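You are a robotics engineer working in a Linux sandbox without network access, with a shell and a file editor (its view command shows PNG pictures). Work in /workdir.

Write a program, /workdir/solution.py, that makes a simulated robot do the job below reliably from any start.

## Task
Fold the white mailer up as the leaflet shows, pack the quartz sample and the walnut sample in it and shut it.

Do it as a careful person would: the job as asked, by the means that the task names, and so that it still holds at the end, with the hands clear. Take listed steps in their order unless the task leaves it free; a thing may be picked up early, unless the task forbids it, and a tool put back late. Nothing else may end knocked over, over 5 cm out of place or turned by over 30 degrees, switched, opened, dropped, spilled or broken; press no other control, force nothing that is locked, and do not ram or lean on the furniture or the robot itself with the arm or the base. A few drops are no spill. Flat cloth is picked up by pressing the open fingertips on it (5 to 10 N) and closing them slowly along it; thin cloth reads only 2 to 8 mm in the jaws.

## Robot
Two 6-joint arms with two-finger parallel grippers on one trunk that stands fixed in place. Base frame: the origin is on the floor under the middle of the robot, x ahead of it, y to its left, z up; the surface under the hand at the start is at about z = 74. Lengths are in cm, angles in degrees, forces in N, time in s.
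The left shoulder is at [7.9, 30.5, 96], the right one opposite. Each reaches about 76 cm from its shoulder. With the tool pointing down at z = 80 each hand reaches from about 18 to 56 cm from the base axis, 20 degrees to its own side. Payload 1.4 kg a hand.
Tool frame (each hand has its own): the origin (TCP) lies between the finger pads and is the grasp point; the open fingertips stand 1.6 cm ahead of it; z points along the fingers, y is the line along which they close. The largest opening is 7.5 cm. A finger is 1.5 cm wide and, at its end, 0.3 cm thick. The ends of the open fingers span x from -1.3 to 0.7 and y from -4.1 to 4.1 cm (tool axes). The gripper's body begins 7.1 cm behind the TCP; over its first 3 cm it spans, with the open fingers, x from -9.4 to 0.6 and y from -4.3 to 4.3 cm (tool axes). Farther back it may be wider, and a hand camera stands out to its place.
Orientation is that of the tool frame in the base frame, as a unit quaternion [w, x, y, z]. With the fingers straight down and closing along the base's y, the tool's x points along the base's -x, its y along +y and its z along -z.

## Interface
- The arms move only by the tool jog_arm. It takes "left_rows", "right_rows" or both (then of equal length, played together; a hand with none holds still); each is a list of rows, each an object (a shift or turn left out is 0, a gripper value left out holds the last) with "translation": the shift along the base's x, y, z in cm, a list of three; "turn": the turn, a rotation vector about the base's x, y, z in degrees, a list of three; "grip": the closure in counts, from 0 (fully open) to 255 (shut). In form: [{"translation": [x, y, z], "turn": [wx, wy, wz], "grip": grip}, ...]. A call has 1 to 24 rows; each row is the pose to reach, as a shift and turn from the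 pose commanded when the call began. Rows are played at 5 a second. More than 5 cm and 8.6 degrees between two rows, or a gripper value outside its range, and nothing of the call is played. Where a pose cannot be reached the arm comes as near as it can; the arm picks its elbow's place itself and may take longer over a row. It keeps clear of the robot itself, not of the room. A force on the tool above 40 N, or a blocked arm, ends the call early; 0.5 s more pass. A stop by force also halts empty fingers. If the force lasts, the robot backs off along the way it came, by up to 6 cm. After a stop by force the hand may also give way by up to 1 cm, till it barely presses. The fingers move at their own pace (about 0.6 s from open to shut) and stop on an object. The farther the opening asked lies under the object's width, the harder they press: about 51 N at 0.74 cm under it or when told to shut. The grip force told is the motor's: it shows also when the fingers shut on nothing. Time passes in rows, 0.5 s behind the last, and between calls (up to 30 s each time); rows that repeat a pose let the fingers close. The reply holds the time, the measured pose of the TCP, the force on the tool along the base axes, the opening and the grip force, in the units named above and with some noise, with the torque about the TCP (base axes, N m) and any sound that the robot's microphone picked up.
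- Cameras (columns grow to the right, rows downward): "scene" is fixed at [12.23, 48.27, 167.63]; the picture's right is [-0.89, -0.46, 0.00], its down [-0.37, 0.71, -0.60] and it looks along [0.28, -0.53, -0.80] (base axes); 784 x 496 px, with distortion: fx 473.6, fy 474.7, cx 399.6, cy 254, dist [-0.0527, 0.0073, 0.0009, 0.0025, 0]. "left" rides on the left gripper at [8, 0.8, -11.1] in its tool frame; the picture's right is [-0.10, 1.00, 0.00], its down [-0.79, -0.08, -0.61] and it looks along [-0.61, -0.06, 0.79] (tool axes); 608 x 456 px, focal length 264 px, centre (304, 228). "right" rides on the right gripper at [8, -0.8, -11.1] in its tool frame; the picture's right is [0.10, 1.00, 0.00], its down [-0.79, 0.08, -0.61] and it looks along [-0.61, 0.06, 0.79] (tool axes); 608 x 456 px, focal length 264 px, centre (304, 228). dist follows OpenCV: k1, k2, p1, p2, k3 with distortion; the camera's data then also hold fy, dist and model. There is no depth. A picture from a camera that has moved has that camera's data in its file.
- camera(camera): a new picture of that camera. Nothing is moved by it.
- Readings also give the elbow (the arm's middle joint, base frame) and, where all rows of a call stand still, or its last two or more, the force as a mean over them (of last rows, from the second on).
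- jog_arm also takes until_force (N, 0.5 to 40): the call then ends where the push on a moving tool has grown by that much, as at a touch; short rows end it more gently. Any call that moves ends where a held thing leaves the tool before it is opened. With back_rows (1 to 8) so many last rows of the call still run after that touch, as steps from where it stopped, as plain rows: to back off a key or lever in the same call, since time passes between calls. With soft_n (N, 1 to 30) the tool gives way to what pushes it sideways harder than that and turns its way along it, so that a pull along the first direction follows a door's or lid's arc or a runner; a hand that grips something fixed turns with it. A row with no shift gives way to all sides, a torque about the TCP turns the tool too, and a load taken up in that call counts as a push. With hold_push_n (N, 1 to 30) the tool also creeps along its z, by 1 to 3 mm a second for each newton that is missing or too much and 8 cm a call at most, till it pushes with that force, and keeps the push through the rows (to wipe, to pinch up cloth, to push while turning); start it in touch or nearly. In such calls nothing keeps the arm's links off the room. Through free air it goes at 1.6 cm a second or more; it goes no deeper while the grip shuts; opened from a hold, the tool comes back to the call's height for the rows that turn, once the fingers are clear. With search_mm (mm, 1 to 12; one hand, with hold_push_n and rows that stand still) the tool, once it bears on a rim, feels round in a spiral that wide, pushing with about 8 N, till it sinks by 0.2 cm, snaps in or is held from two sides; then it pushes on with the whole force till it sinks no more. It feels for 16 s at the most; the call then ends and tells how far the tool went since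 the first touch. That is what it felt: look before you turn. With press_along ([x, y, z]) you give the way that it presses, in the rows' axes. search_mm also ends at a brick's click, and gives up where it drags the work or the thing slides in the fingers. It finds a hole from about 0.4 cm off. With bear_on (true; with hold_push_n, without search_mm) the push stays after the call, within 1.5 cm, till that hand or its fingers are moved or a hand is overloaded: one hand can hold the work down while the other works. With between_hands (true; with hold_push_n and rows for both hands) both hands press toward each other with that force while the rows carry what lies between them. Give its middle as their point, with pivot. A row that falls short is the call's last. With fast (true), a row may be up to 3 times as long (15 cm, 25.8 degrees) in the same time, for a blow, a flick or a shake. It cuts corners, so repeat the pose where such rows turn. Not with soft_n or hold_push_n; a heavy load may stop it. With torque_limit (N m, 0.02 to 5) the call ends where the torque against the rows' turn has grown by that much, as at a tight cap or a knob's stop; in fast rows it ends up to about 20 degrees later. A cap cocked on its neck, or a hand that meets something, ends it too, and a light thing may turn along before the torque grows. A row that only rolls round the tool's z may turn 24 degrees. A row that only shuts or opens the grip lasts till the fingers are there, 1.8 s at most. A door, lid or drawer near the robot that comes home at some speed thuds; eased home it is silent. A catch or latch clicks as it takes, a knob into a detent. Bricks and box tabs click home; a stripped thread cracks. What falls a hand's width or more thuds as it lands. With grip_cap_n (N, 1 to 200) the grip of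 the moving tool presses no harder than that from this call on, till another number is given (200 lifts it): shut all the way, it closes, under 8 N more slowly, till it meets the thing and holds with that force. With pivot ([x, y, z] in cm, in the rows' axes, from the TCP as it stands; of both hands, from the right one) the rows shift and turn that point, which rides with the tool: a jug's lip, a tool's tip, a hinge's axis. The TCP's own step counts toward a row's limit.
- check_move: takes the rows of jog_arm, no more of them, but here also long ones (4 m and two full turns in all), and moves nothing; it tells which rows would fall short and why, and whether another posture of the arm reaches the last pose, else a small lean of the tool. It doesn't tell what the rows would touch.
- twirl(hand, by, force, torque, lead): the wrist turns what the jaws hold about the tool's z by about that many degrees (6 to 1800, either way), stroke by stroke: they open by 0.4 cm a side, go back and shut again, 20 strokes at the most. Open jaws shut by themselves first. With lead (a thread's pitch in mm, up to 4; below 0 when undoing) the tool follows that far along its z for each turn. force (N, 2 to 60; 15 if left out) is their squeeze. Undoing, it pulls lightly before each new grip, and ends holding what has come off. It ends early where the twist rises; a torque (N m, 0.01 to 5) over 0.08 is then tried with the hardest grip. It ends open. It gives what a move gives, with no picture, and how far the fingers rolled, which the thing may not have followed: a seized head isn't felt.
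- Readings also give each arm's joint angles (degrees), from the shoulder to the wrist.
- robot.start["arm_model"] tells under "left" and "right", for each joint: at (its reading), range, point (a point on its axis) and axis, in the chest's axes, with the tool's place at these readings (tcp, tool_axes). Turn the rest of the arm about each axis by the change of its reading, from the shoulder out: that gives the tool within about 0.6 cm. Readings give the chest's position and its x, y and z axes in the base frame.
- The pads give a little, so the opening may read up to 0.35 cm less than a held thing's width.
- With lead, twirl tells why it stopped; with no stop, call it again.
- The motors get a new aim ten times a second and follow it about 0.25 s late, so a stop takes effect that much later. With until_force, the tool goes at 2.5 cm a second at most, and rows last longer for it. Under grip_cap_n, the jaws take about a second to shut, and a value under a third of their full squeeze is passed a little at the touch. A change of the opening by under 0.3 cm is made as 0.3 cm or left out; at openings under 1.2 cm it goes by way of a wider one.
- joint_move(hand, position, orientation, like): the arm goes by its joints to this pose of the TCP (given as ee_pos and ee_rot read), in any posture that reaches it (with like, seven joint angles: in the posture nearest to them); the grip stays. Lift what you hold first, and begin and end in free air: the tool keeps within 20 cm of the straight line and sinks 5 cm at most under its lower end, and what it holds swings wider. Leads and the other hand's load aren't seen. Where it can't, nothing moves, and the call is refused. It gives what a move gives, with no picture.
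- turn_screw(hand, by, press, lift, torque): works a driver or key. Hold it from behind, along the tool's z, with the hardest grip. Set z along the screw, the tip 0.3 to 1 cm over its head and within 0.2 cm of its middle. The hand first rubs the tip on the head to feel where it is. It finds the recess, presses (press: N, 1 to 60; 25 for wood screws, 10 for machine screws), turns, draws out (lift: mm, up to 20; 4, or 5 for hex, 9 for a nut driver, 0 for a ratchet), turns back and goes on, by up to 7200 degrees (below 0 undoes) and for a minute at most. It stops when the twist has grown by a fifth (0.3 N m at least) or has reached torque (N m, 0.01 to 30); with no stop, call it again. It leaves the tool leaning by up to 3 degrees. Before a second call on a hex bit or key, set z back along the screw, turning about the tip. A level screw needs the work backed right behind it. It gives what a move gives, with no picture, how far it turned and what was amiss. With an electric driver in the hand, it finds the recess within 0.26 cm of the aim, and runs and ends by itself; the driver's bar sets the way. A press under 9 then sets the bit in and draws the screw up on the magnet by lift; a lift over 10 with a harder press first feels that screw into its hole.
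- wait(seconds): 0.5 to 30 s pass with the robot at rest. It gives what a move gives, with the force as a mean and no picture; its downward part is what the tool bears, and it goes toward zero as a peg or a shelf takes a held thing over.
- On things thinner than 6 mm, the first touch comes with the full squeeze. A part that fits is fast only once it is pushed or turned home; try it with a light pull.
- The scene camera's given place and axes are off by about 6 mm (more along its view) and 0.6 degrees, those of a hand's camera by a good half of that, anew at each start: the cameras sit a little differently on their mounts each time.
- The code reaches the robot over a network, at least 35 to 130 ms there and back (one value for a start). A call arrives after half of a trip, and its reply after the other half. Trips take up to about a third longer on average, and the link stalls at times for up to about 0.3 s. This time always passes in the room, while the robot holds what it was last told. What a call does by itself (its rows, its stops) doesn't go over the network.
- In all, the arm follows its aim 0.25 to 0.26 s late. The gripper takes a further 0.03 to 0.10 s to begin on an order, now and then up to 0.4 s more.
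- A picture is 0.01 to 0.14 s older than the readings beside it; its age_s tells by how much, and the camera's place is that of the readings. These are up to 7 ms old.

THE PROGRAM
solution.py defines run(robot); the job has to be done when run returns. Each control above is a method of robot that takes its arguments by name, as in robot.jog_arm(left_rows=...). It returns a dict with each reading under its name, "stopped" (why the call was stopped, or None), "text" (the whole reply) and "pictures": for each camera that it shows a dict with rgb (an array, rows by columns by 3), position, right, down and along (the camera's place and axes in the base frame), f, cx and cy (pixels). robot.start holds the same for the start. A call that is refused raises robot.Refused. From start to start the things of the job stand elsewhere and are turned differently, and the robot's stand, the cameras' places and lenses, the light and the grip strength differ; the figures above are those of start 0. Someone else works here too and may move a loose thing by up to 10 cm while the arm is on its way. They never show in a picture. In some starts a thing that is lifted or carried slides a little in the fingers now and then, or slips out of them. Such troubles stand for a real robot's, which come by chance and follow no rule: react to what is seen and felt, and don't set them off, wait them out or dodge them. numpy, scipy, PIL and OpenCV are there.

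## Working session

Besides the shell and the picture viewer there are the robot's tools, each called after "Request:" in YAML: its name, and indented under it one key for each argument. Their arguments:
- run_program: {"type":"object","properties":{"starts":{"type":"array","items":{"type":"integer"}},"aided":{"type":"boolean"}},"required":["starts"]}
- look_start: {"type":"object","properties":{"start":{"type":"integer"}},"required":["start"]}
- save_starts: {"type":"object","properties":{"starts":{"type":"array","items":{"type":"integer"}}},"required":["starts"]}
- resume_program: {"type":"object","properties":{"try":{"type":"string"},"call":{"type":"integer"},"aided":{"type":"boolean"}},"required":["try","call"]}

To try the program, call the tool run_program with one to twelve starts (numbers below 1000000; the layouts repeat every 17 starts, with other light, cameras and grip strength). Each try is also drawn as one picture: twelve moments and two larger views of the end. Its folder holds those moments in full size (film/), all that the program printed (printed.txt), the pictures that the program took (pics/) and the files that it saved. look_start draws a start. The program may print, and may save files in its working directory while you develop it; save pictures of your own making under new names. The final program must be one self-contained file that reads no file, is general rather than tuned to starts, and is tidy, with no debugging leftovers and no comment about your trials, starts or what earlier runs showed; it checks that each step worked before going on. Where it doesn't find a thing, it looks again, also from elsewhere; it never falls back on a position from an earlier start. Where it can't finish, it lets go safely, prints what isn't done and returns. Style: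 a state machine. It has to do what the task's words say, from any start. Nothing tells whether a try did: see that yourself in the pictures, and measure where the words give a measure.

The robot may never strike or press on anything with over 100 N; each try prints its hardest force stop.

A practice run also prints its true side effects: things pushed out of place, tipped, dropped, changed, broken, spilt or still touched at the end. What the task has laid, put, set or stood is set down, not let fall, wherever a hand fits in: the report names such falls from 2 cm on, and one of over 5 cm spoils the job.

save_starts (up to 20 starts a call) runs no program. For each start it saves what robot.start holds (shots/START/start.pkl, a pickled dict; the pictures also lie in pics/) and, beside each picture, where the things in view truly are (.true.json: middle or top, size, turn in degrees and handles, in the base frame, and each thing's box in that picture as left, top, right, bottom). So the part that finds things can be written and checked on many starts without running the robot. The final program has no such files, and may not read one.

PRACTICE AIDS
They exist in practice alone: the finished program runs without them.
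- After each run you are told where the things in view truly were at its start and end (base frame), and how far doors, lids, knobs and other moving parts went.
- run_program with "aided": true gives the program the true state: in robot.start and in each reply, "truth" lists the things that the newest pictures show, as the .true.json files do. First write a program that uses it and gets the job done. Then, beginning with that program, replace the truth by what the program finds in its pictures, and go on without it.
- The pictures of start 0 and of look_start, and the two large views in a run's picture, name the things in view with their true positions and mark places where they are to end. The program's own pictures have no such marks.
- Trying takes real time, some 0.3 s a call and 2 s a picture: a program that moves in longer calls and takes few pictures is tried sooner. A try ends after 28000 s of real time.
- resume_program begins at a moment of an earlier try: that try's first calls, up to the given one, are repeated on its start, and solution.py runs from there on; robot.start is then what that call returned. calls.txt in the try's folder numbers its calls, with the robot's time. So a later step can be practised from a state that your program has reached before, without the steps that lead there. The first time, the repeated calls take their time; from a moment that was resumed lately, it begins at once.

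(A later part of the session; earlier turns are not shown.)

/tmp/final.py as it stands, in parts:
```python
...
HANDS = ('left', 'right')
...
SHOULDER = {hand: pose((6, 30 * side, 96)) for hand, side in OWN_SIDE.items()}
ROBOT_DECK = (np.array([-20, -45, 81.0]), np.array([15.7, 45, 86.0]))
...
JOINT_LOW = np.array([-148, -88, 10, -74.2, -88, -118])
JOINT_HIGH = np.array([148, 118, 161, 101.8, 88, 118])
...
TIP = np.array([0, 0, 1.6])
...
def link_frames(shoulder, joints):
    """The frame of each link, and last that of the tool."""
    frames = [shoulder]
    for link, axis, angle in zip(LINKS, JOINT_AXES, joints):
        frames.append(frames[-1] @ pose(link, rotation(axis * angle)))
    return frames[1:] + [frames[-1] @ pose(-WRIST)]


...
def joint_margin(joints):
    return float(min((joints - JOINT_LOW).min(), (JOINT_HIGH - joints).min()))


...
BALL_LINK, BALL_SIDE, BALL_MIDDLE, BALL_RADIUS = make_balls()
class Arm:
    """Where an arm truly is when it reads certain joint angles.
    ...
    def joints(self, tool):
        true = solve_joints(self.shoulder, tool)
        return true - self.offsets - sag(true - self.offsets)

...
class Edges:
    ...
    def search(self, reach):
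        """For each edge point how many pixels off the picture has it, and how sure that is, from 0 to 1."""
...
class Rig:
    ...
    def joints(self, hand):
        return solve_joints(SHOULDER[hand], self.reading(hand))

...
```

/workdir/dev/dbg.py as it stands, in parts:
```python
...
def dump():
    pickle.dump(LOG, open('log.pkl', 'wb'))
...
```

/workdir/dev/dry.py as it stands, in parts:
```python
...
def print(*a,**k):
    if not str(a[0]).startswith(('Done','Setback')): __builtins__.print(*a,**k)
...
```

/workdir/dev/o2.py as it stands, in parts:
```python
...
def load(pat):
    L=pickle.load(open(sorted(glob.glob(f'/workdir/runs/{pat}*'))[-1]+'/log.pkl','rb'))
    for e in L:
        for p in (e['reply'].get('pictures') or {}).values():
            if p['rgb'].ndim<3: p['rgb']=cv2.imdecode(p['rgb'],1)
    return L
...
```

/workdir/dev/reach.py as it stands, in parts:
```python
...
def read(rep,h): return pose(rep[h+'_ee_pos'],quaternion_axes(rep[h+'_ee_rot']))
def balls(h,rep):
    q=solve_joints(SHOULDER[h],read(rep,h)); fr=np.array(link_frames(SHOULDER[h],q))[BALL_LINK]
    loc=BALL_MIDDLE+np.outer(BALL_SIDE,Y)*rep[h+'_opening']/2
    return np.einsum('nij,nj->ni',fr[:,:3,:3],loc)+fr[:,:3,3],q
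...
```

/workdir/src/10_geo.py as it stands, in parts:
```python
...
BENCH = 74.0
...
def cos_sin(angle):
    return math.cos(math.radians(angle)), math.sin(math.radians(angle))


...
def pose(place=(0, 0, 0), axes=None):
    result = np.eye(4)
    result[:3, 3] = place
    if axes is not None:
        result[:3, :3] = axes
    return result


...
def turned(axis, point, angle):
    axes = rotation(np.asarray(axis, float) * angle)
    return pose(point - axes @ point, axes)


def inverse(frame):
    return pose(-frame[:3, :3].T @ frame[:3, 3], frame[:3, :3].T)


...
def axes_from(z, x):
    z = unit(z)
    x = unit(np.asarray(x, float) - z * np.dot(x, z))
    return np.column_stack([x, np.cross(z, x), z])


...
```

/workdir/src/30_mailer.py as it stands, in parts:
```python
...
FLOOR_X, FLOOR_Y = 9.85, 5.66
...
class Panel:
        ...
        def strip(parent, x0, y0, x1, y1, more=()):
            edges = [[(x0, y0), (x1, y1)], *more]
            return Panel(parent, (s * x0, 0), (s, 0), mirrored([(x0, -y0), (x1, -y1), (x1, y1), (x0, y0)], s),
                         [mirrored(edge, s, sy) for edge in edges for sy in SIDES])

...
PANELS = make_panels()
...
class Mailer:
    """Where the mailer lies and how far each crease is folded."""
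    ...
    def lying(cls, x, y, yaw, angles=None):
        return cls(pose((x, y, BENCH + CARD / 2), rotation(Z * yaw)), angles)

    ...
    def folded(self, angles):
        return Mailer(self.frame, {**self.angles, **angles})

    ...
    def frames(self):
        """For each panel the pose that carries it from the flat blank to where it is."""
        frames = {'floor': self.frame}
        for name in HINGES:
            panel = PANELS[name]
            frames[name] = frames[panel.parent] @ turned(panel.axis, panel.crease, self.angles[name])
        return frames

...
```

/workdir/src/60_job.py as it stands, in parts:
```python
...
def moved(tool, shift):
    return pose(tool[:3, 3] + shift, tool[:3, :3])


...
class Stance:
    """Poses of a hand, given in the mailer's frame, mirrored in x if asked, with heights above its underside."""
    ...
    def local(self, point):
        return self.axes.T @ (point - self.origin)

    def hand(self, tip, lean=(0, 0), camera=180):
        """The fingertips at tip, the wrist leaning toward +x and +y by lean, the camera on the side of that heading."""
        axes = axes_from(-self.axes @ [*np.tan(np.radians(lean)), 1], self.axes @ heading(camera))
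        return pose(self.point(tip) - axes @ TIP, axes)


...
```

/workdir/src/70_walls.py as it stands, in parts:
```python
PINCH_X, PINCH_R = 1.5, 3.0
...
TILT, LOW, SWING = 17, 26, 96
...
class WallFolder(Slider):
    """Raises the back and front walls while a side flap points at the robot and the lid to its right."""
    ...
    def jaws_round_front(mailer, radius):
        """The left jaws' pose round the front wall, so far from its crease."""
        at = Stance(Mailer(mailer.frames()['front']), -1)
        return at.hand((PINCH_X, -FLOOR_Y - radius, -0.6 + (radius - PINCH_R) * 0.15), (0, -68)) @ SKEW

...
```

```bash
cd /workdir && cat > /tmp/q.py <<'EOF'
import pickle
for r,ns in (('072_start340001',(143,147)),('072_start340002',(103,126,149,150,181)),('063_start20',(419,)),('066_start6',(89,))):
    log=pickle.load(open(f'runs/{r}/log.pkl','rb'))
    calls=open(f'runs/{r}/calls.txt').read().splitlines()
    for e in log:
        if e['n'] in ns:
            print(r,e['n'],e.keys(),[c for c in calls if c.split()[0].strip(':.') in (str(e['n']-1),str(e['n']))])
            if 'rows' in e: print({k:len(v) for k,v in e['rows'].items()} if isinstance(e['rows'],dict) else len(e['rows']))
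            if e['n'] in (103,143): print(e['reply'].get('text'), list(e['reply']))
EOF
python /tmp/q.py | cut -c1-900; cat b.sh; ls dev; cat dev/c18.py 2>/dev/null | head -60
```

```text
072_start340001 143 dict_keys(['kind', 'n', 'args', 'reply', 'rows', 'before']) ['142 285.9 s camera', '143 291.6 s jog_arm']
{'left_rows': 3}
time_s: 291.6
left_ee_pos: [29.65, 33.35, 78.81]
left_ee_rot: [0.184, -0.004, 0.808, -0.559]
left_contact_force: [-0.2, -1.8, 1.0]
left_moment: [0.01, 0.02, 0.0]
left_opening: 4.0
left_grasp_force: 0.1
left_joint angles: [-40.4, 52.7, 0.0, 111.6, 64.9, 28.0, -70.5]
left_elbow: [23.5, 44.9, 111.99]
left hand out of reach, approached as far as the arm can: row 17 (row 17: the arm would meet the robot's body; short by 0.4 cm and 2.0 degrees)
right_ee_pos: [30.53, 0.91, 96.08]
right_ee_rot: [-0.08, 0.702, -0.7, -0.106]
right_contact_force: [0.6, -0.4, -1.5]
right_moment: [0.0, 0.01, -0.03]
right_opening: 0.0
right_grasp_force: 34.5
right_joint angles: [50.8, 25.1, 0.0, 77.1, 67.2, 79.0, -38.3]
right_elbow: [14.3, -19.81, 119.9]
left joints allow a turn about the tool's z of: [40.0, 0.0]
chest position: [0.0, -0.01, 96.0]
chest axes: [[1.0, 0.0, 0.0], [0.0, 1.0, 0.0], [0.0, 0.0, 1.0]] ['stopped', 'text', 'time_s', 'left_ee_pos', 'left_ee_rot', 'left_contact_force', 'left_moment', 'left_opening', 'left_grasp_force', 'left_joint angles', 'left_elbow', 'left hand out of reach, approached as far as the arm can', 'right_ee_pos', 'right_ee_rot', 'right_contact_force', 'right_moment', 'right_opening', 'right_grasp_force', 'right_joint angles', 'right_elbow', "left joints allow a turn about the tool's z of", 'chest position', 'chest axes', 'truth', 'pictures']
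072_start340001 147 dict_keys(['kind', 'n', 'args', 'reply', 'rows', 'before']) ['146 294.7 s jog_arm', '147 295.5 s jog_arm']
{'left_rows': 3}
072_start340002 103 dict_keys(['kind', 'n', 'args', 'reply', 'rows', 'before']) ['102 204.9 s jog_arm', '103 206.7 s jog_arm']
{'left_rows': 3, 'right_rows': 3}
time_s: 206.7
left_ee_pos: [31.85, 19.55, 76.51]
left_ee_rot: [0.189, 0.154, 0.967, -0.075]
left_contact_force: [3.5, -0.1, 11.4]
left_moment: [0.04, 0.06, 0.02]
left_opening: 0.0
left_grasp_force: 46.2
left_joint angles: [19.0, 15.1, 0.0, 145.9, -4.0, 85.4, 1.9]
left_elbow: [14.41, 27.08, 121.5]
left hand out of reach, approached as far as the arm can: row 6 (row 6: the arm would meet the robot's body; short by 0.3 cm and 0.0 degrees)
right_ee_pos: [43.88, -5.89, 75.94]
right_ee_rot: [0.053, -0.253, 0.963, 0.081]
right_contact_force: [-6.3, -1.9, 8.8]
right_moment: [-0.05, 0.15, -0.01]
right_opening: 0.0
right_grasp_force: 40.9
right_joint angles: [29.7, 53.7, 0.0, 77.0, 41.1, 82.6, 0.7]
right_elbow: [26.2, -18.5, 111.62]
left joints allow a turn about the tool's z of: [130.0, 0.0]
right joints allow a turn about the tool's z of: [120.0, -120.0]
chest position: [-0.03, -0.03, 96.01]
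chest axes: [[1.0, 0.0, 0.0002], [0.0, 1.0, 0.0001], [-0.0002, -0.0001, 1.0]] ['stopped', 'text', 'time_s', 'left_ee_pos', 'left_ee_rot', 'left_contact_force', 'left_moment', 'left_opening', 'left_grasp_force', 'left_joint angles', 'left_elbow', 'left hand out of reach, approached as far as the arm can', 'right_ee_pos', 'right_ee_rot', 'right_contact_force', 'right_moment', 'right_opening', 'right_grasp_force', 'right_joint angles', 'right_elbow', "left joints allow a turn about the tool's z of", "right joints allow a turn about the tool's z of", 'chest position', 'chest axes', 'truth', 'pictures']
072_start340002 126 dict_keys(['kind', 'n', 'args', 'reply', 'rows', 'before']) ['125 255.8 s jog_arm', '126 257.1 s jog_arm']
{'left_rows': 3, 'right_rows': 3}
072_start340002 149 dict_keys(['kind', 'n', 'args', 'reply', 'rows', 'before']) ['148 302.5 s jog_arm', '149 303.3 s jog_arm']
{'left_rows': 3, 'right_rows': 3}
072_start340002 150 dict_keys(['kind', 'n', 'args', 'reply', 'rows', 'before']) ['149 303.3 s jog_arm', '150 304.4 s jog_arm']
{'left_rows': 3, 'right_rows': 3}
072_start340002 181 dict_keys(['kind', 'n', 'args', 'reply', 'rows', 'before']) ['180 344.8 s jog_arm', '181 346.2 s jog_arm']
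{'left_rows': 3}
063_start20 419 dict_keys(['kind', 'n', 'args', 'reply', 'rows', 'before']) ['418 924.3 s jog_arm', '419 927.7 s jog_arm']
{'left_rows': 3}
066_start6 89 dict_keys(['kind', 'n', 'args', 'reply', 'rows', 'before']) ['88 165.2 s jog_arm', '89 167.1 s jog_arm']
{'right_rows': 3}
#!/bin/bash
# b.sh experiment [statefile]
cd /workdir; cat src/[1-8]*.py dev/dbg2.py dev/aid2.py $2 dev/$1.py > solution.py; python -c "exec(open('solution.py').read())"
aid.py
aid2.py
base.py
bench.py
bumps.py
c1.py
c10.py
c11.py
c12.py
c13.py
c14.py
c15.py
c16.py
c17.py
c18.py
c19.py
c2.py
c3.py
c4.py
c5.py
c6.py
c7.py
c8.py
c9.py
caldata.pkl
cam.py
clut.py
cset.py
dbg.py
dbg2.py
dry.py
e1.py
e2.py
e3.py
e4.py
e5.py
ed.py
eset.py
faults.py
final.py
kin.py
lab.py
lab2.py
lint.py
mkstate.py
mont.py
o2.py
o3.py
off.py
packed.py
reach.py
rig.py
s2.py
shape.py
sim.py
sset.py
sweep.py
HIDE = True
def main(robot):
    J = make(robot, Job); trace = J.trace; count = [0]
    def things():
        T = robot.truth; B = inverse(true_mailer(T).frame)
        return ' '.join(f"{n[0]}{T[n + ' sample']['centre'][:2]} in{carry(B, T[n + ' sample']['centre']).round(1)} t{T[n + ' sample']['tilt']}" for n in ('quartz', 'walnut') if n + ' sample' in T)
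    def t(tag, hands=HANDS):
        if tag.startswith('STATE'):
            show(J.rig, '*' + tag[6:]); J.save()
            if tag[6:] == 'fold_wings': out('*', things())
            if tag[6:] == globals().get('UNTIL'): raise RuntimeError('until')
            return
        if tag.startswith('SETBACK'):
            import traceback, sys; out('*', [f'{t.name}:{t.lineno}' for t in traceback.extract_tb(sys.exc_info()[2])][1:])
            trace('*' + tag, hands); count[0] += 1
            if count[0] >= globals().get('MAXSB', 3): raise RuntimeError('stop')
            return
        trace(tag, hands)
        if tag == 'seen' and 'white mailer' in robot.fresh:
            m, T = J.fit.mailer, true_mailer(robot.truth)
            bad = {short(n): round(a - T.angles[n]) for n, a in m.angles.items() if abs(a - T.angles[n]) > 6 and not (n[-1] in '+-' and n[:4] != 'wing' and abs(T.angles[n] - 90) < 12) and not ('ear' in n and T.angles[n] < 0)}
            d = (m.centre - T.centre)[:2]
            if bad or np.abs(d).max() > .6 or abs(wrap(m.yaw - T.yaw)) > 2 or J.fit.share() < .55: out(f'* [{robot.n}] misfit {d.round(1)} {wrap(m.yaw - T.yaw):.0f} {bad} share {J.fit.share():.2f}')
        if tag in ('down', 'taken') and hands != HANDS or tag[:4] == 'felt': out('*   ', tag, things())
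    J.trace = t
    if 'hook' in globals(): hook(J)
    J.run(globals().get('FROM', 'explore')); J.rig.wait(10); J.peek('*end'); out('*', things())
```

```bash
cd /workdir && cat src/10_geo.py src/30_mailer.py
```

```text
"""Folds the mailer up from its flat blank, packs the two samples in it and shuts it.

The robot first looks the bench over and learns its own errors from pictures of the blank. From then on it keeps a
model of the mailer, which it fits to new pictures after each step. The states are listed at the end of the file."""
import collections
import itertools
import math
import re

import cv2
import numpy as np

# ------------------------------------------------------------------ geometry
# Poses are 4 x 4 matrices; lengths are in cm, angles in degrees.

BENCH = 74.0
X, Y, Z = np.eye(3)


def unit(v):
    v = np.asarray(v, float)
    return v / np.linalg.norm(v)


def cos_sin(angle):
    return math.cos(math.radians(angle)), math.sin(math.radians(angle))


def heading(angle):
    return np.array([*cos_sin(angle), 0.0])


def wrap(angle):
    return (angle + 180) % 360 - 180


def rotation(vector):
    return cv2.Rodrigues(np.radians(np.asarray(vector, float)))[0]


def rotation_vector(matrix):
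    return np.degrees(cv2.Rodrigues(np.ascontiguousarray(matrix[:3, :3]))[0].ravel())


def pose(place=(0, 0, 0), axes=None):
    result = np.eye(4)
    result[:3, 3] = place
    if axes is not None:
        result[:3, :3] = axes
    return result


def shifted(six):
    """The pose of a shift (first three numbers) and a rotation vector (last three)."""
    return pose(six[:3], rotation(six[3:]))


def turned(axis, point, angle):
    axes = rotation(np.asarray(axis, float) * angle)
    return pose(point - axes @ point, axes)


def inverse(frame):
    return pose(-frame[:3, :3].T @ frame[:3, 3], frame[:3, :3].T)


def carry(frame, points):
    return np.asarray(points, float) @ frame[:3, :3].T + frame[:3, 3]


def axes_from(z, x):
    z = unit(z)
    x = unit(np.asarray(x, float) - z * np.dot(x, z))
    return np.column_stack([x, np.cross(z, x), z])


def apart(a, b):
    """Distance and angle between two poses."""
    return np.linalg.norm(a[:3, 3] - b[:3, 3]), np.linalg.norm(rotation_vector(b[:3, :3] @ a[:3, :3].T))


def between(a, b, share):
    turn = rotation_vector(b[:3, :3] @ a[:3, :3].T)
    return pose(a[:3, 3] + share * (b[:3, 3] - a[:3, 3]), rotation(share * turn) @ a[:3, :3])


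def twist(axis, point):
    """The motion of one degree about an axis, as velocity at the origin and spin."""
    return np.radians(np.concatenate([np.cross(point, axis), axis]))


def free_twists(frame):
    """The motions of one cm along, and one degree about, each axis of a frame."""
    axes = frame[:3, :3].T
    return [np.concatenate([a, np.zeros(3)]) for a in axes] + [twist(a, frame[:3, 3]) for a in axes]


def yaw_of(frame):
    return math.degrees(math.atan2(frame[1, 0], frame[0, 0]))


# ------------------------------------------------------------------ the mailer
# Its frame: x to the right, y from the front wall to the lid, z up from the middle of the floor's thickness.

CARD = 0.3
FLOOR_X, FLOOR_Y = 9.85, 5.66
EAR_X, WING_X = 9.49, 8.75
WALL = 6.3
SIDES = {1: '+', -1: '-'}


def mirrored(points, sx, sy=1):
    return [(sx * x, sy * y) for x, y in points]


def both_halves(points):
    return points + mirrored(points, -1)[::-1]


def half_planes(outline):
    """The outward normal of each side of a convex outline, and how far along it that side lies."""
    out = np.cross(np.roll(outline, -1, 0) - outline, Z)
    out *= (np.sign(((outline - outline.mean(0)) * out).sum(1)) / np.linalg.norm(out, axis=1))[:, None]
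    return out, (outline * out).sum(1)


class Panel:
    """A panel of the flat blank: the crease that joins it to its parent, its outline and its cut edges."""

    def __init__(self, parent, crease, outward, outline, cuts=()):
        self.parent = parent
        self.crease = np.array([*crease, 0.0])
        self.outward = np.array([*outward, 0.0])
        self.axis = np.cross(self.outward, Z)
        self.outline = np.array([(x, y, 0.0) for x, y in outline])
        self.middle = self.outline.mean(0)
        self.normals, self.bounds = half_planes(self.outline)
        self.cuts = [np.array([(x, y, 0.0) for x, y in line]) for line in cuts]


def make_panels():
    ear = [(EAR_X, 5.98), (14.4, 5.98), (14.8, 6.4), (14.8, 10.2), (12.25, 11.62), (EAR_X, 11.8)]
    wing = [(WING_X, 12.15), (9.5, 12.2), (10.5, 12.65), (11.5, 13.3), (12.5, 14.4), (14.17, 16.9), (14.17, 20.45),
            (WING_X, 22.35)]
    tuck = both_halves([(8.3, 22.9), (8.3, 26.32), (7.98, 27.52), (7.1, 28.4), (5.9, 28.72)])
    panels = {
        'floor': Panel(None, (0, 0), (0, 1), both_halves([(FLOOR_X, -FLOOR_Y), (FLOOR_X, FLOOR_Y)]),
                       [mirrored([(9.0, 1.8), (9.0, 4.15)], sx, sy) for sx in SIDES for sy in SIDES]),
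        'front': Panel('floor', (0, -FLOOR_Y), (0, -1), both_halves([(9.6, -FLOOR_Y), (9.6, -12.0)]),
                       [mirrored([(1.3, -12.0), (9.4, -12.0)], s) for s in SIDES]),
        'back': Panel('floor', (0, FLOOR_Y), (0, 1), both_halves([(9.6, FLOOR_Y), (9.6, 11.95)])),
        'lid': Panel('back', (0, 11.95), (0, 1), both_halves([(WING_X, 11.95), (WING_X, 22.9)])),
        'tuck': Panel('lid', (0, 22.9), (0, 1), tuck, [tuck]),
    }
    for s, tag in SIDES.items():
        def strip(parent, x0, y0, x1, y1, more=()):
            edges = [[(x0, y0), (x1, y1)], *more]
            return Panel(parent, (s * x0, 0), (s, 0), mirrored([(x0, -y0), (x1, -y1), (x1, y1), (x0, y0)], s),
                         [mirrored(edge, s, sy) for edge in edges for sy in SIDES])

        def flap(parent, x, outline):
            return Panel(parent, (s * x, 0), (s, 0), outline, [outline])
        panels['front ear' + tag] = flap('front', EAR_X, mirrored(ear, s, -1))
        panels['back ear' + tag] = flap('back', EAR_X, mirrored(ear, s))
        panels['wing' + tag] = flap('lid', WING_X, mirrored(wing, s))
        panels['outer' + tag] = strip('floor', FLOOR_X, 5.84, 16.15, 5.84)
        panels['rim' + tag] = strip('outer' + tag, 16.15, 5.44, 16.82, 5.44)
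        panels['inner' + tag] = strip('rim' + tag, 16.82, 5.44, 23.0, 5.12,
                                      ([(23.0, 0), (23.0, 1.6)], [(23.3, 2.3), (23.3, 3.7)]))
    return panels


PANELS = make_panels()
NAMES = list(PANELS)
HINGES = NAMES[1:]


def lineage(name):
    return [] if name is None else [name] + lineage(PANELS[name].parent)


CARRIES = np.array([[hinge in lineage(name) for hinge in HINGES] for name in NAMES], float)


def edge_samples(spacing=0.7):
    """Points on the cut edges and creases: panel, place, way along, way out of the panel, parent across a crease."""
    samples = []
    for index, panel in enumerate(PANELS.values()):
        lines = [(a, b, -1) for cut in panel.cuts for a, b in zip(cut, cut[1:])]
        if panel.parent:
            ends = [p for p in panel.outline if abs((p - panel.crease) @ panel.outward) < 0.01]
            lines.append((*ends, NAMES.index(panel.parent)))
        for a, b, parent in lines:
            count = max(1, round(np.linalg.norm(b - a) / spacing) - 1)
            along = unit(b - a)
            out = np.cross(along, Z) * np.sign(np.cross(along, Z) @ (a - panel.middle))
            samples += [(index, a + (b - a) * (k + 1) / (count + 1), along, out, parent) for k in range(count)]
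    return [np.array(column) for column in zip(*samples)]


EDGE_PANEL, EDGE_POINT, EDGE_ALONG, EDGE_OUT, EDGE_PARENT = edge_samples()


class Mailer:
    """Where the mailer lies and how far each crease is folded."""

    def __init__(self, frame, angles=None):
        self.frame = frame
        self.angles = {**dict.fromkeys(HINGES, 0.0), **(angles or {})}

    @classmethod
    def lying(cls, x, y, yaw, angles=None):
        return cls(pose((x, y, BENCH + CARD / 2), rotation(Z * yaw)), angles)

    @property
    def centre(self):
        return self.frame[:3, 3]

    @property
    def yaw(self):
        return yaw_of(self.frame)

    def folded(self, angles):
        return Mailer(self.frame, {**self.angles, **angles})

    def level(self):
        return Mailer.lying(*self.centre[:2], self.yaw, self.angles)

    def moved(self, motion):
        """The mailer after a motion that is given in its own frame."""
        return Mailer(self.frame @ motion, self.angles)

    def frames(self):
        """For each panel the pose that carries it from the flat blank to where it is."""
        frames = {'floor': self.frame}
        for name in HINGES:
            panel = PANELS[name]
            frames[name] = frames[panel.parent] @ turned(panel.axis, panel.crease, self.angles[name])
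        return frames

    def outlines(self):
        return {name: carry(frame, PANELS[name].outline) for name, frame in self.frames().items()}
```

```bash
cd /workdir && cat dev/dbg2.py | head -90; cat > /tmp/q.py <<'EOF'
import pickle,numpy as np
np.set_printoptions(precision=2,suppress=True,linewidth=200)
for r,ns in (('072_start340001',(143,144,145,146,147,148)),('072_start340002',(102,103,104,105,125,126,127,149,150,151,181)),('063_start20',(419,)),('063_start23',(426,)),('066_start6',(89,)),('063_start18',(143,))):
    log=pickle.load(open(f'runs/{r}/log.pkl','rb'))
    for e in log:
        if e['n'] in ns and 'rows' in e:
            print(r,e['n'],e['args'],[v for k,v in e['reply'].items() if 'reach' in k], e['reply']['time_s'])
            if e['n'] in (103,): print(e['rows'],e['before'])
EOF
python /tmp/q.py | cut -c1-1200
```

```text
# ---- dev only
import pickle, time
T0 = time.time()
LOG = []; OUT = []; HIDE = False
KNOWN = ('stopped','text','time_s','pictures','truth','chest position','chest axes','taken','stops so far')
def out(*a):
    OUT.append(' '.join(str(x) for x in a)); open('out.txt', 'w').write('\n'.join(OUT) + '\n')
np.set_printoptions(suppress=True, precision=2, linewidth=220, formatter={'float_kind': lambda v: f'{v:.3g}'})
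def packed(r):
    r = dict(r); r['pictures'] = {c: {**p, 'rgb': cv2.imencode('.jpg', p['rgb'], [cv2.IMWRITE_JPEG_QUALITY, 97])[1]} for c, p in (r.get('pictures') or {}).items()}
    return r
class Spy:
    def __init__(s, robot): s.r = robot; s.start = robot.start; s.Refused = robot.Refused; s.n = 0; s.truth = {t['name']: t for t in robot.start.get('truth') or []}; s.fresh = set(s.truth); s.t = 0; s.rig = None; s.job = None
    def __getattr__(s, name):
        def f(**k):
            before = s.job.snapshot() if s.job else None
            r = getattr(s.r, name)(**k); s.n += 1; s.t = r.get('time_s', s.t)
            if r.get('truth') is not None: s.fresh = {t['name'] for t in r['truth']}; s.truth.update({t['name']: t for t in r['truth']})
            LOG.append(dict(kind=name, n=s.n, args={a: b for a, b in k.items() if not a.endswith('rows')}, reply=packed(r), rows={a: b[-1] for a, b in k.items() if a.endswith('rows')}, before=before))
            if name not in ('camera', 'check_move'):
                extra = {a: b for a, b in r.items() if a not in KNOWN and not any(a.endswith(e) for e in ('ee_pos','ee_rot','contact_force','moment','opening','grasp_force','joint angles','elbow','mean force',"tool's z of"))}
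                if extra or r.get('stopped'): out('   !', s.n, (r.get('stopped') or '')[:90], str({a: b for a, b in extra.items() if not a.startswith('stopped')})[:200])
            return r
        return f
TN = {'front wall':'front','back wall':'back','lid':'lid','tuck flap':'tuck'}
for _w, _t in (('right','+'),('left','-')):
    TN.update({f'{_w} front ear':'front ear'+_t, f'{_w} back ear':'back ear'+_t, f'{_w} outer wall':'outer'+_t, f'{_w} wall top':'rim'+_t, f'{_w} inner wall':'inner'+_t, f'{_w} lid wing':'wing'+_t})
def short(n): return ''.join(w[0] for w in n[:-1].split()) + n[-1] if n[-1] in '+-' else n
def true_angles(T): return {TN[n[13:]]: t['now'] for n, t in T.items() if 'now' in t and n[13:] in TN}
def true_mailer(T):
    m = T['white mailer']; return Mailer.lying(*m['centre'][:2], m['yaw'], true_angles(T))
def show(g, tag='', hands=()):
    s = g.robot; m = s.truth.get('white mailer'); txt = ''
    if m: txt = f"{m['centre']} y{m['yaw']} t{m['tilt']}{'' if 'white mailer' in s.fresh else '?'} " + ' '.join(f"{short(TN[n[13:]])}={t['now']:.0f}{'' if n in s.fresh else '?'}" for n, t in s.truth.items() if 'now' in t and abs(t['now']) > 1.5 and not (TN[n[13:]][:3] not in ('lid', 'tuc', 'win') and HIDE and abs(t['now'] - 90) < 4.5))
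    for h in hands: txt += f" | {h[0]} s{g.strain(h).round(1)} F{g.force(h).round()} o{g.opening(h)}"
    out(f'[{s.n} t={s.t:.0f}' + (f' w{(time.time() - T0) / 60:.1f}' if tag[0] == '*' else '') + f'] {tag}: {txt}')
def dev_run(robot, main):
    spy = Spy(robot); LOG.append(dict(kind='start', n=0, reply=dict(robot.start)))
    try: main(spy)
    finally: pickle.dump(LOG, open('log.pkl', 'wb'))
072_start340001 143 {} ["row 17 (row 17: the arm would meet the robot's body; short by 0.4 cm and 2.0 degrees)"] 291.6
072_start340001 144 {'grip_cap_n': 200} [] 292.4
072_start340001 145 {} [] 294.0
072_start340001 146 {'grip_cap_n': 200} [] 294.7
072_start340001 147 {} ["row 1 (row 1: the arm would meet the robot's body; short by 1.0 cm and 0.0 degrees)"] 295.5
072_start340001 148 {} [] 299.6
072_start340002 102 {} [] 204.9
072_start340002 103 {} ["row 6 (row 6: the arm would meet the robot's body; short by 0.3 cm and 0.0 degrees)"] 206.7
{'left_rows': {'translation': [-3.5211974492605016, 0.3180856154613352, 0.014594008516382928], 'turn': [-0.13408524231593125, 0.09246645845787572, -0.007472824379676044], 'grip': 255}, 'right_rows': {'translation': [2.0402053421288073, 0.6027084212847695, 0.014629010144602717], 'turn': [-0.0030762243497423907, -0.02853823262002839, 0.00013232809287301242], 'grip': 255}} {'errors': [[0.288, 0.181, 0.14, 4.646, 0.123, 2.192, 0.036, 0.012, 0.005, 0.038, -0.122, 0.0, -0.083, -0.143, 0.19, -0.016, 0.035, -0.372], [0.077, 0.08, 0.195, 0.707, 0.275, -1.277, -0.034, -0.022, 0.001, -0.031, -0.021, 0.0, 0.309, -0.262, -0.388, -0.134, 0.133, 0.189], [0.0, 0.0, 0.0, 0.0, 0.0, 0.0, 0.0, 0.0, 0.0, 0.0, 0.0, 0.0, -0.064, -0.278, -0.691, 0.114, 0.23, -0.235]], 'frame': [[-0.61484, -0.78865, 0.0, 43.12842], [0.78865, -0.61484, 0.0, 10.49783], [0.0, 0.0, 1.0, 74.15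], [0.0, 0.0, 0.0, 1.0]], 'angles': {'front': 0.0, 'back': 0.0, 'lid': 0.0, 'tuck': 0.0, 'front ear+': 0.0, 'back ear+': 0.0, 'wing+': 0.0, 'outer+': 0.0, 'rim+': 0.0, 'inner+': 0.0, 'front ear-': 0.0, 'back ear-': 0.0, 'wing-': 0.0, 'outer-': 0.0, 'rim-': 0.0, 'inner-': 0.0}, 'edge': 18.43075329161145, 'packed': [], 'locked': [], 'command
072_start340002 104 {} [] 208.2
072_start340002 105 {} [] 211.5
072_start340002 125 {} [] 255.8
072_start340002 126 {} ["row 3 (row 3: the arm would meet the robot's body; short by 0.5 cm and 0.0 degrees)"] 257.1
072_start340002 127 {} [] 258.5
072_start340002 149 {} ["row 1 (row 1: the arm would meet the robot's body; short by 0.4 cm and 0.0 degrees)"] 303.3
072_start340002 150 {} ["row 2 (row 2: the arm would meet the robot's body; short by 0.3 cm and 0.0 degrees)"] 304.4
072_start340002 151 {'grip_cap_n': 200} [] 305.2
072_start340002 181 {} ["row 4 (row 4: the arm would meet the robot's body; short by 0.7 cm and 0.0 degrees)"] 346.2
063_start20 419 {} ['row 14 (row 14: the arm would meet the other arm; short by 1.2 cm and 2.0 degrees)'] 927.7
063_start23 426 {} ['row 17 (row 17: the arm would meet the other arm; short by 0.7 cm and 1.0 degrees)'] 933.2
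066_start6 89 {} ['row 7 (row 7: the arm would meet the other arm; short by 0.6 cm and 0.0 degrees)'] 167.1
063_start18 143 {} ["row 1 (row 1: the arm would meet the robot's body; short by 0.4 cm and 0.0 degrees)"] 284.8
```

```bash
cd /workdir && cat > /tmp/k.py <<'EOF'
import glob
for _f in sorted(glob.glob('/workdir/src/[1-8]*.py')): exec(compile(open(_f).read(),_f,'exec'))
np.set_printoptions(precision=1,suppress=True,linewidth=200)
arm=Arm('left',np.zeros(12))
def deck(tool,o=4):
    q=arm.joints(tool); b=arm.balls(q,o)
    d=np.linalg.norm(np.maximum(np.maximum(ROBOT_DECK[0]-b,b-ROBOT_DECK[1]),0),axis=-1)-BALL_RADIUS
    return d.min(),joint_margin(q),np.argmin(np.minimum(q-JOINT_LOW,JOINT_HIGH-q))+1,(b[:,2]-BALL_RADIUS-BENCH)[(BALL_SIDE==0)&(b[:,0]>17)].min()
def jr(m,radius,px,skew):
    at=Stance(Mailer(m.frames()['front']),-1)
    return at.hand((px,-FLOOR_Y-radius,-0.6+(radius-PINCH_R)*0.15),(0,-68))@turned(-Y,TIP,skew)
edge=18.4
for px,skew in ((1.5,11),(1.5,5),(1.5,0),(3,11),(4,11)):
  print('px',px,'skew',skew)
  for yaw in (172,176,181,186):
    s=''
    for cx,cy in ((29,15.5),(29,18),(29,20.5),(31.2,18)):
        flat=Mailer.lying(cx,cy,yaw); r=[]
        for tilt in (12.5,17,25):
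            m=Mailer(turned(-Y,np.array([edge,0,BENCH]),tilt)@flat.frame)
            r+=[deck(jr(m,rad,px,skew)) for rad in (10,6,3)]
        at=Stance(flat,-1); c,s_=cos_sin(LOW)
        low=deck(at.hand((px,-FLOOR_Y-PINCH_R*c,0.3+PINCH_R*s_),(0,LOW-90))@turned(-Y,TIP,skew),0)
        r=np.array(r); s+=f' | deck {r[:3,0].min():.1f},{r[3:6,0].min():.1f},{r[6:,0].min():.1f} low {low[0]:.1f} j{int(r[r[:,1].argmin(),2])}:{r[:,1].min():.0f} b{r[:,3].min():.1f}'
    print(' ',yaw,s)
print('swing')
for px,skew in ((1.5,11),(1.5,5),(1.5,0),(3,11),(4,11)):
  for cx in (41.5,42.5):
    place=Mailer.lying(cx,12,182); at=Stance(place,-1); c,s_=cos_sin(LOW)
    tool=at.hand((px,-FLOOR_Y-PINCH_R*c,0.3+PINCH_R*s_),(0,LOW-90))@turned(-Y,TIP,skew)
    grip=inverse(place.folded({'front':LOW}).frames()['front'])@tool
    grip=pose(grip[:3,3]*(1,1,0),axes_from(grip[:3,2]*(1,1,0),grip[:3,0]*(1,1,0)))
    g=lambda m,a: m.folded({'front':a}).frames()['front']@grip
    sw=lambda a: g(place.moved(turned(X,PANELS['back'].crease,-a)),max(3,LOW-a))
    print(px,skew,cx,[(a,f'j{deck(sw(a),0)[2]}:{deck(sw(a),0)[1]:.0f}') for a in (0,25,50,80,87,96)],'front',[(a,f'j{deck(g(place,a),0)[2]}:{deck(g(place,a),0)[1]:.0f}') for a in (60,107)])
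EOF
python /tmp/k.py
```

```text
px 1.5 skew 11
  172  | deck 3.8,3.4,2.6 low 4.2 j4:16 b1.4 | deck 3.8,3.4,2.6 low 4.2 j4:10 b1.4 | deck 3.8,3.4,2.6 low 4.2 j4:4 b1.4 | deck 5.7,5.2,4.3 low 6.4 j4:8 b1.9
  176  | deck 2.4,2.0,1.2 low 2.8 j5:17 b1.1 | deck 2.5,2.0,1.2 low 2.8 j4:11 b1.1 | deck 2.6,2.2,1.5 low 2.8 j4:5 b1.1 | deck 4.4,3.9,3.0 low 5.0 j4:10 b1.6
  181  | deck 0.7,0.5,0.3 low 1.1 j5:14 b0.8 | deck 0.7,0.5,0.3 low 1.1 j4:13 b0.8 | deck 1.3,1.1,0.9 low 1.1 j4:7 b0.8 | deck 2.3,1.9,1.1 low 3.3 j4:12 b1.3
  186  | deck 0.4,0.6,1.1 low -0.5 j5:12 b0.5 | deck 0.4,0.6,1.1 low -0.5 j4:15 b0.5 | deck 0.6,0.8,1.3 low -0.5 j4:8 b0.5 | deck 0.7,0.5,0.4 low 1.7 j5:13 b0.9
px 1.5 skew 5
  172  | deck 4.8,4.4,3.5 low 5.6 j4:14 b1.6 | deck 4.8,4.4,3.5 low 5.6 j4:8 b1.6 | deck 4.8,4.4,3.5 low 5.6 j4:2 b1.6 | deck 6.4,6.3,5.4 low 6.5 j4:5 b2.1
  176  | deck 3.5,3.0,2.0 low 4.1 j4:16 b1.3 | deck 3.5,3.0,2.2 low 4.1 j4:10 b1.3 | deck 3.5,3.0,2.2 low 4.1 j4:4 b1.3 | deck 5.5,5.0,4.0 low 6.3 j4:8 b1.8
  181  | deck 1.3,0.9,0.3 low 2.4 j4:18 b1.0 | deck 1.4,1.0,0.3 low 2.4 j4:12 b1.0 | deck 1.8,1.4,0.8 low 2.4 j4:6 b1.0 | deck 3.3,2.8,1.9 low 4.6 j4:10 b1.5
  186  | deck -0.1,-0.1,0.2 low 0.7 j5:16 b0.7 | deck -0.1,-0.1,0.2 low 0.7 j4:14 b0.7 | deck 0.6,0.5,0.6 low 0.7 j4:8 b0.7 | deck 1.2,0.8,0.2 low 2.9 j4:13 b1.2
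px 1.5 skew 0
  172  | deck 5.9,5.4,4.4 low 6.5 j4:10 b1.8 | deck 5.9,5.4,4.4 low 6.4 j4:5 b1.8 | deck 5.9,5.4,4.4 low 6.4 j4:-0 b1.8 | deck 6.3,6.4,6.4 low 6.4 j4:2 b2.2
  176  | deck 4.5,4.0,3.0 low 5.4 j4:14 b1.5 | deck 4.5,4.0,3.0 low 5.4 j4:8 b1.5 | deck 4.5,4.0,3.0 low 5.4 j4:3 b1.5 | deck 6.4,6.0,5.0 low 6.4 j4:5 b2.0
  181  | deck 2.2,1.7,0.8 low 3.5 j4:17 b1.2 | deck 2.4,1.9,1.1 low 3.5 j4:11 b1.2 | deck 2.5,2.1,1.3 low 3.5 j4:5 b1.2 | deck 4.4,3.9,2.9 low 5.7 j4:9 b1.6
  186  | deck 0.2,-0.1,-0.4 low 1.8 j5:19 b0.8 | deck 0.2,-0.0,-0.3 low 1.8 j4:13 b0.8 | deck 0.9,0.6,0.3 low 1.8 j4:7 b0.8 | deck 2.0,1.5,0.7 low 4.0 j4:11 b1.3
px 3 skew 11
  172  | deck 5.1,4.6,3.7 low 5.6 j4:16 b1.7 | deck 5.1,4.6,3.7 low 5.6 j4:9 b1.7 | deck 5.1,4.6,3.7 low 5.6 j4:3 b1.7 | deck 6.4,6.5,5.6 low 6.5 j4:7 b2.2
  176  | deck 3.8,3.3,2.4 low 4.3 j5:16 b1.4 | deck 3.8,3.3,2.4 low 4.3 j4:10 b1.4 | deck 3.8,3.3,2.5 low 4.3 j4:4 b1.4 | deck 5.8,5.2,4.3 low 6.5 j4:9 b1.9
  181  | deck 1.7,1.4,0.7 low 2.6 j5:14 b1.1 | deck 1.7,1.4,0.7 low 2.6 j4:12 b1.1 | deck 2.2,1.8,1.3 low 2.6 j4:6 b1.1 | deck 3.6,3.1,2.2 low 4.8 j4:11 b1.6
  186  | deck 0.4,0.4,0.5 low 1.0 j5:11 b0.8 | deck 0.4,0.4,0.5 low 1.0 j4:14 b0.8 | deck 0.7,0.6,0.8 low 1.0 j4:7 b0.8 | deck 1.7,1.3,0.7 low 3.2 j5:12 b1.3
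px 4 skew 11
  172  | deck 6.0,5.5,4.6 low 6.6 j4:15 b1.9 | deck 6.0,5.5,4.6 low 6.6 j4:8 b1.9 | deck 6.0,5.5,4.6 low 6.5 j4:2 b1.9 | deck 6.4,6.5,6.5 low 6.5 j4:6 b2.4
  176  | deck 4.7,4.2,3.2 low 5.3 j5:16 b1.7 | deck 4.7,4.2,3.2 low 5.3 j4:10 b1.7 | deck 4.7,4.2,3.3 low 5.3 j4:3 b1.7 | deck 6.4,6.2,5.2 low 6.6 j4:8 b2.1
  181  | deck 2.6,2.1,1.3 low 3.6 j5:13 b1.3 | deck 2.6,2.1,1.3 low 3.6 j4:11 b1.3 | deck 3.0,2.5,1.8 low 3.6 j4:5 b1.3 | deck 4.5,4.0,3.1 low 5.8 j4:10 b1.8
  186  | deck 0.8,0.6,0.3 low 1.9 j5:11 b1.0 | deck 0.8,0.6,0.3 low 1.9 j4:13 b1.0 | deck 1.1,0.9,0.7 low 1.9 j4:6 b1.0 | deck 2.5,2.0,1.3 low 4.1 j5:12 b1.5
swing
1.5 11 41.5 [(0, 'j5:23'), (25, 'j5:26'), (50, 'j5:53'), (80, 'j4:35'), (87, 'j4:26'), (96, 'j4:13')] front [(60, 'j5:59'), (107, 'j4:44')]
1.5 11 42.5 [(0, 'j5:23'), (25, 'j5:26'), (50, 'j5:53'), (80, 'j4:33'), (87, 'j4:25'), (96, 'j4:11')] front [(60, 'j5:59'), (107, 'j4:43')]
1.5 5 41.5 [(0, 'j5:24'), (25, 'j5:26'), (50, 'j4:50'), (80, 'j4:26'), (87, 'j4:17'), (96, 'j4:1')] front [(60, 'j5:58'), (107, 'j4:35')]
1.5 5 42.5 [(0, 'j5:24'), (25, 'j5:26'), (50, 'j4:48'), (80, 'j4:24'), (87, 'j4:15'), (96, 'j4:-4')] front [(60, 'j4:58'), (107, 'j4:33')]
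1.5 0 41.5 [(0, 'j5:25'), (25, 'j5:26'), (50, 'j4:41'), (80, 'j4:18'), (87, 'j4:9'), (96, 'j4:-14')] front [(60, 'j4:51'), (107, 'j4:27')]
1.5 0 42.5 [(0, 'j5:25'), (25, 'j5:26'), (50, 'j4:39'), (80, 'j4:16'), (87, 'j4:6'), (96, 'j4:-13')] front [(60, 'j4:49'), (107, 'j4:26')]
3 11 41.5 [(0, 'j5:23'), (25, 'j5:26'), (50, 'j5:53'), (80, 'j4:33'), (87, 'j4:24'), (96, 'j4:10')] front [(60, 'j5:59'), (107, 'j4:42')]
3 11 42.5 [(0, 'j5:23'), (25, 'j5:26'), (50, 'j5:53'), (80, 'j4:31'), (87, 'j4:23'), (96, 'j4:6')] front [(60, 'j5:59'), (107, 'j4:41')]
4 11 41.5 [(0, 'j5:23'), (25, 'j5:26'), (50, 'j5:53'), (80, 'j4:31'), (87, 'j4:23'), (96, 'j4:7')] front [(60, 'j5:59'), (107, 'j4:41')]
4 11 42.5 [(0, 'j5:23'), (25, 'j5:26'), (50, 'j5:53'), (80, 'j4:30'), (87, 'j4:21'), (96, 'j4:2')] front [(60, 'j5:59'), (107, 'j4:39')]
```

```bash
cd /workdir
cat > /tmp/k.py <<'EOF'
import glob,pickle
for _f in sorted(glob.glob('/workdir/src/[1-8]*.py')): exec(compile(open(_f).read(),_f,'exec'))
np.set_printoptions(precision=1,suppress=True,linewidth=200)
errs=[]
for p in sorted(glob.glob('runs/0[67]*/state6[0-9].txt'))+sorted(glob.glob('runs/0[67]*/state7[0-9].txt')):
    t=open(p).read()
    m=re.search(r"'errors': (\[\[.*?\]\])",t)
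    if m:
        e=np.array(eval(m[1]))
        if np.abs(e).max()>0 and not any(np.allclose(e,x) for x in errs): errs.append(e)
print(len(errs)); E=np.array(errs); print('left',E[:,0,:6].mean(0),E[:,0,:6].std(0),'right',E[:,1,:6].mean(0),E[:,1,:6].std(0))
pickle.dump(errs,open('/tmp/errs.pkl','wb'))
arms=[{h:Arm(h,e[i][:12]) for i,h in enumerate(HANDS)} for e in errs[::2]]
def deck(h,arm,tool,o=4):
    q=arm.joints(tool); fr=np.array(link_frames(SHOULDER[h],q))[BALL_LINK]
    b=np.einsum('nij,nj->ni',fr[:,:3,:3],BALL_MIDDLE+np.outer(BALL_SIDE,Y)*o/2)+fr[:,:3,3]
    d=np.linalg.norm(np.maximum(np.maximum(ROBOT_DECK[0]-b,b-ROBOT_DECK[1]),0),axis=-1)-BALL_RADIUS
    return d.min(),joint_margin(q)
edge=18.4
for cx in (29.3,31.3):
  print('cx',cx)
  for yaw in (170,173,176,179,182):
    s=''
    for cy in (12,14,16,18,20):
        flat=Mailer.lying(cx,cy,yaw); L=[];R=[]
        at=Stance(flat,-1); pivot=at.local((edge,cy,BENCH))[0]
        def press(lever,height): return at.hand((pivot-lever+max(0.0,height-0.7)*0.7,3,height),(35,22),90)
        for a in arms:
            L.append(np.min([deck('left',a['left'],WallFolder.jaws_round_front(Mailer(turned(-Y,np.array([edge,0,BENCH]),t)@flat.frame),r)) for t in (14,20) for r in (10,3)],0))
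            R.append(np.min([deck('right',a['right'],press(l,h),0) for l,h in ((1.3,2.5),(2.6,.7),(2.6,-1.2))],0))
        L=np.min(L,0);R=np.min(R,0); s+=f' | {cy}: L {L[0]:4.1f},{L[1]:3.0f} R {R[0]:4.1f},{R[1]:3.0f}'
    print(' ',yaw,s)
EOF
python /tmp/k.py
```

```text
47
left [-0.   0.   0.   0.6  0.   0.7] [0.3 0.2 0.2 2.9 1.3 2.5] right [-0.   0.1  0.2  0.5  0.   0.5] [0.2 0.2 0.2 1.6 1.1 2.2]
cx 29.3
  170  | 12: L  3.2, 17 R -1.2, 47 | 14: L  3.2, 16 R -1.2, 47 | 16: L  3.1, 10 R -1.3, 46 | 18: L  3.1,  5 R -1.3, 41 | 20: L  3.0,  0 R -1.3, 31
  173  | 12: L  2.2, 15 R -1.1, 46 | 14: L  2.1, 17 R -1.1, 45 | 16: L  2.1, 12 R -1.2, 42 | 18: L  2.3,  7 R -1.2, 39 | 20: L  2.3,  2 R -1.2, 29
  176  | 12: L  1.1, 14 R -0.9, 43 | 14: L  1.1, 15 R -1.0, 41 | 16: L  1.1, 14 R -1.0, 39 | 18: L  1.2,  9 R -1.0, 36 | 20: L  1.6,  4 R -1.0, 27
  179  | 12: L  0.2, 13 R -0.7, 40 | 14: L  0.2, 14 R -0.7, 38 | 16: L  0.2, 16 R -0.8, 35 | 18: L  0.2, 11 R -0.8, 32 | 20: L  0.8,  5 R -0.8, 24
  182  | 12: L -0.6, 12 R -0.4, 36 | 14: L -0.6, 13 R -0.4, 34 | 16: L -0.7, 14 R -0.5, 31 | 18: L -0.7, 12 R -0.5, 28 | 20: L -0.2,  7 R -0.5, 20
cx 31.3
  170  | 12: L  4.8, 16 R -1.1, 47 | 14: L  4.8, 14 R -1.2, 47 | 16: L  4.7,  8 R -1.2, 45 | 18: L  4.7,  3 R -1.2, 39 | 20: L  4.6, -2 R -1.3, 29
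  173  | 12: L  3.9, 15 R -1.1, 46 | 14: L  3.9, 16 R -1.1, 45 | 16: L  3.8, 11 R -1.1, 42 | 18: L  3.8,  5 R -1.2, 38 | 20: L  3.7,  0 R -1.2, 28
  176  | 12: L  2.7, 14 R -0.9, 43 | 14: L  2.6, 15 R -1.0, 41 | 16: L  2.6, 13 R -1.0, 39 | 18: L  2.6,  7 R -1.0, 35 | 20: L  2.9,  2 R -1.0, 26
  179  | 12: L  1.5, 13 R -0.7, 40 | 14: L  1.5, 13 R -0.7, 38 | 16: L  1.4, 15 R -0.8, 35 | 18: L  1.4, 10 R -0.8, 32 | 20: L  2.2,  4 R -0.8, 23
  182  | 12: L  0.7, 12 R -0.4, 36 | 14: L  0.7, 12 R -0.4, 34 | 16: L  0.7, 13 R -0.5, 31 | 18: L  0.6, 12 R -0.5, 28 | 20: L  1.0,  6 R -0.5, 20
```

```bash
cd /workdir && ls runs/072_start340001/film runs/072_start340001/pics | tail -32
```

```text
186_scene.json
186_scene.png
191_left.json
191_left.png
192_right.json
192_right.png
193_scene.json
193_scene.png
196_left.json
196_left.png
197_right.json
197_right.png
198_scene.json
198_scene.png
200_left.json
200_left.png
201_right.json
201_right.png
202_scene.json
202_scene.png
209_left.json
209_left.png
210_right.json
210_right.png
211_scene.json
211_scene.png
212_left.json
212_left.png
213_right.json
213_right.png
214_scene.json
214_scene.png
```

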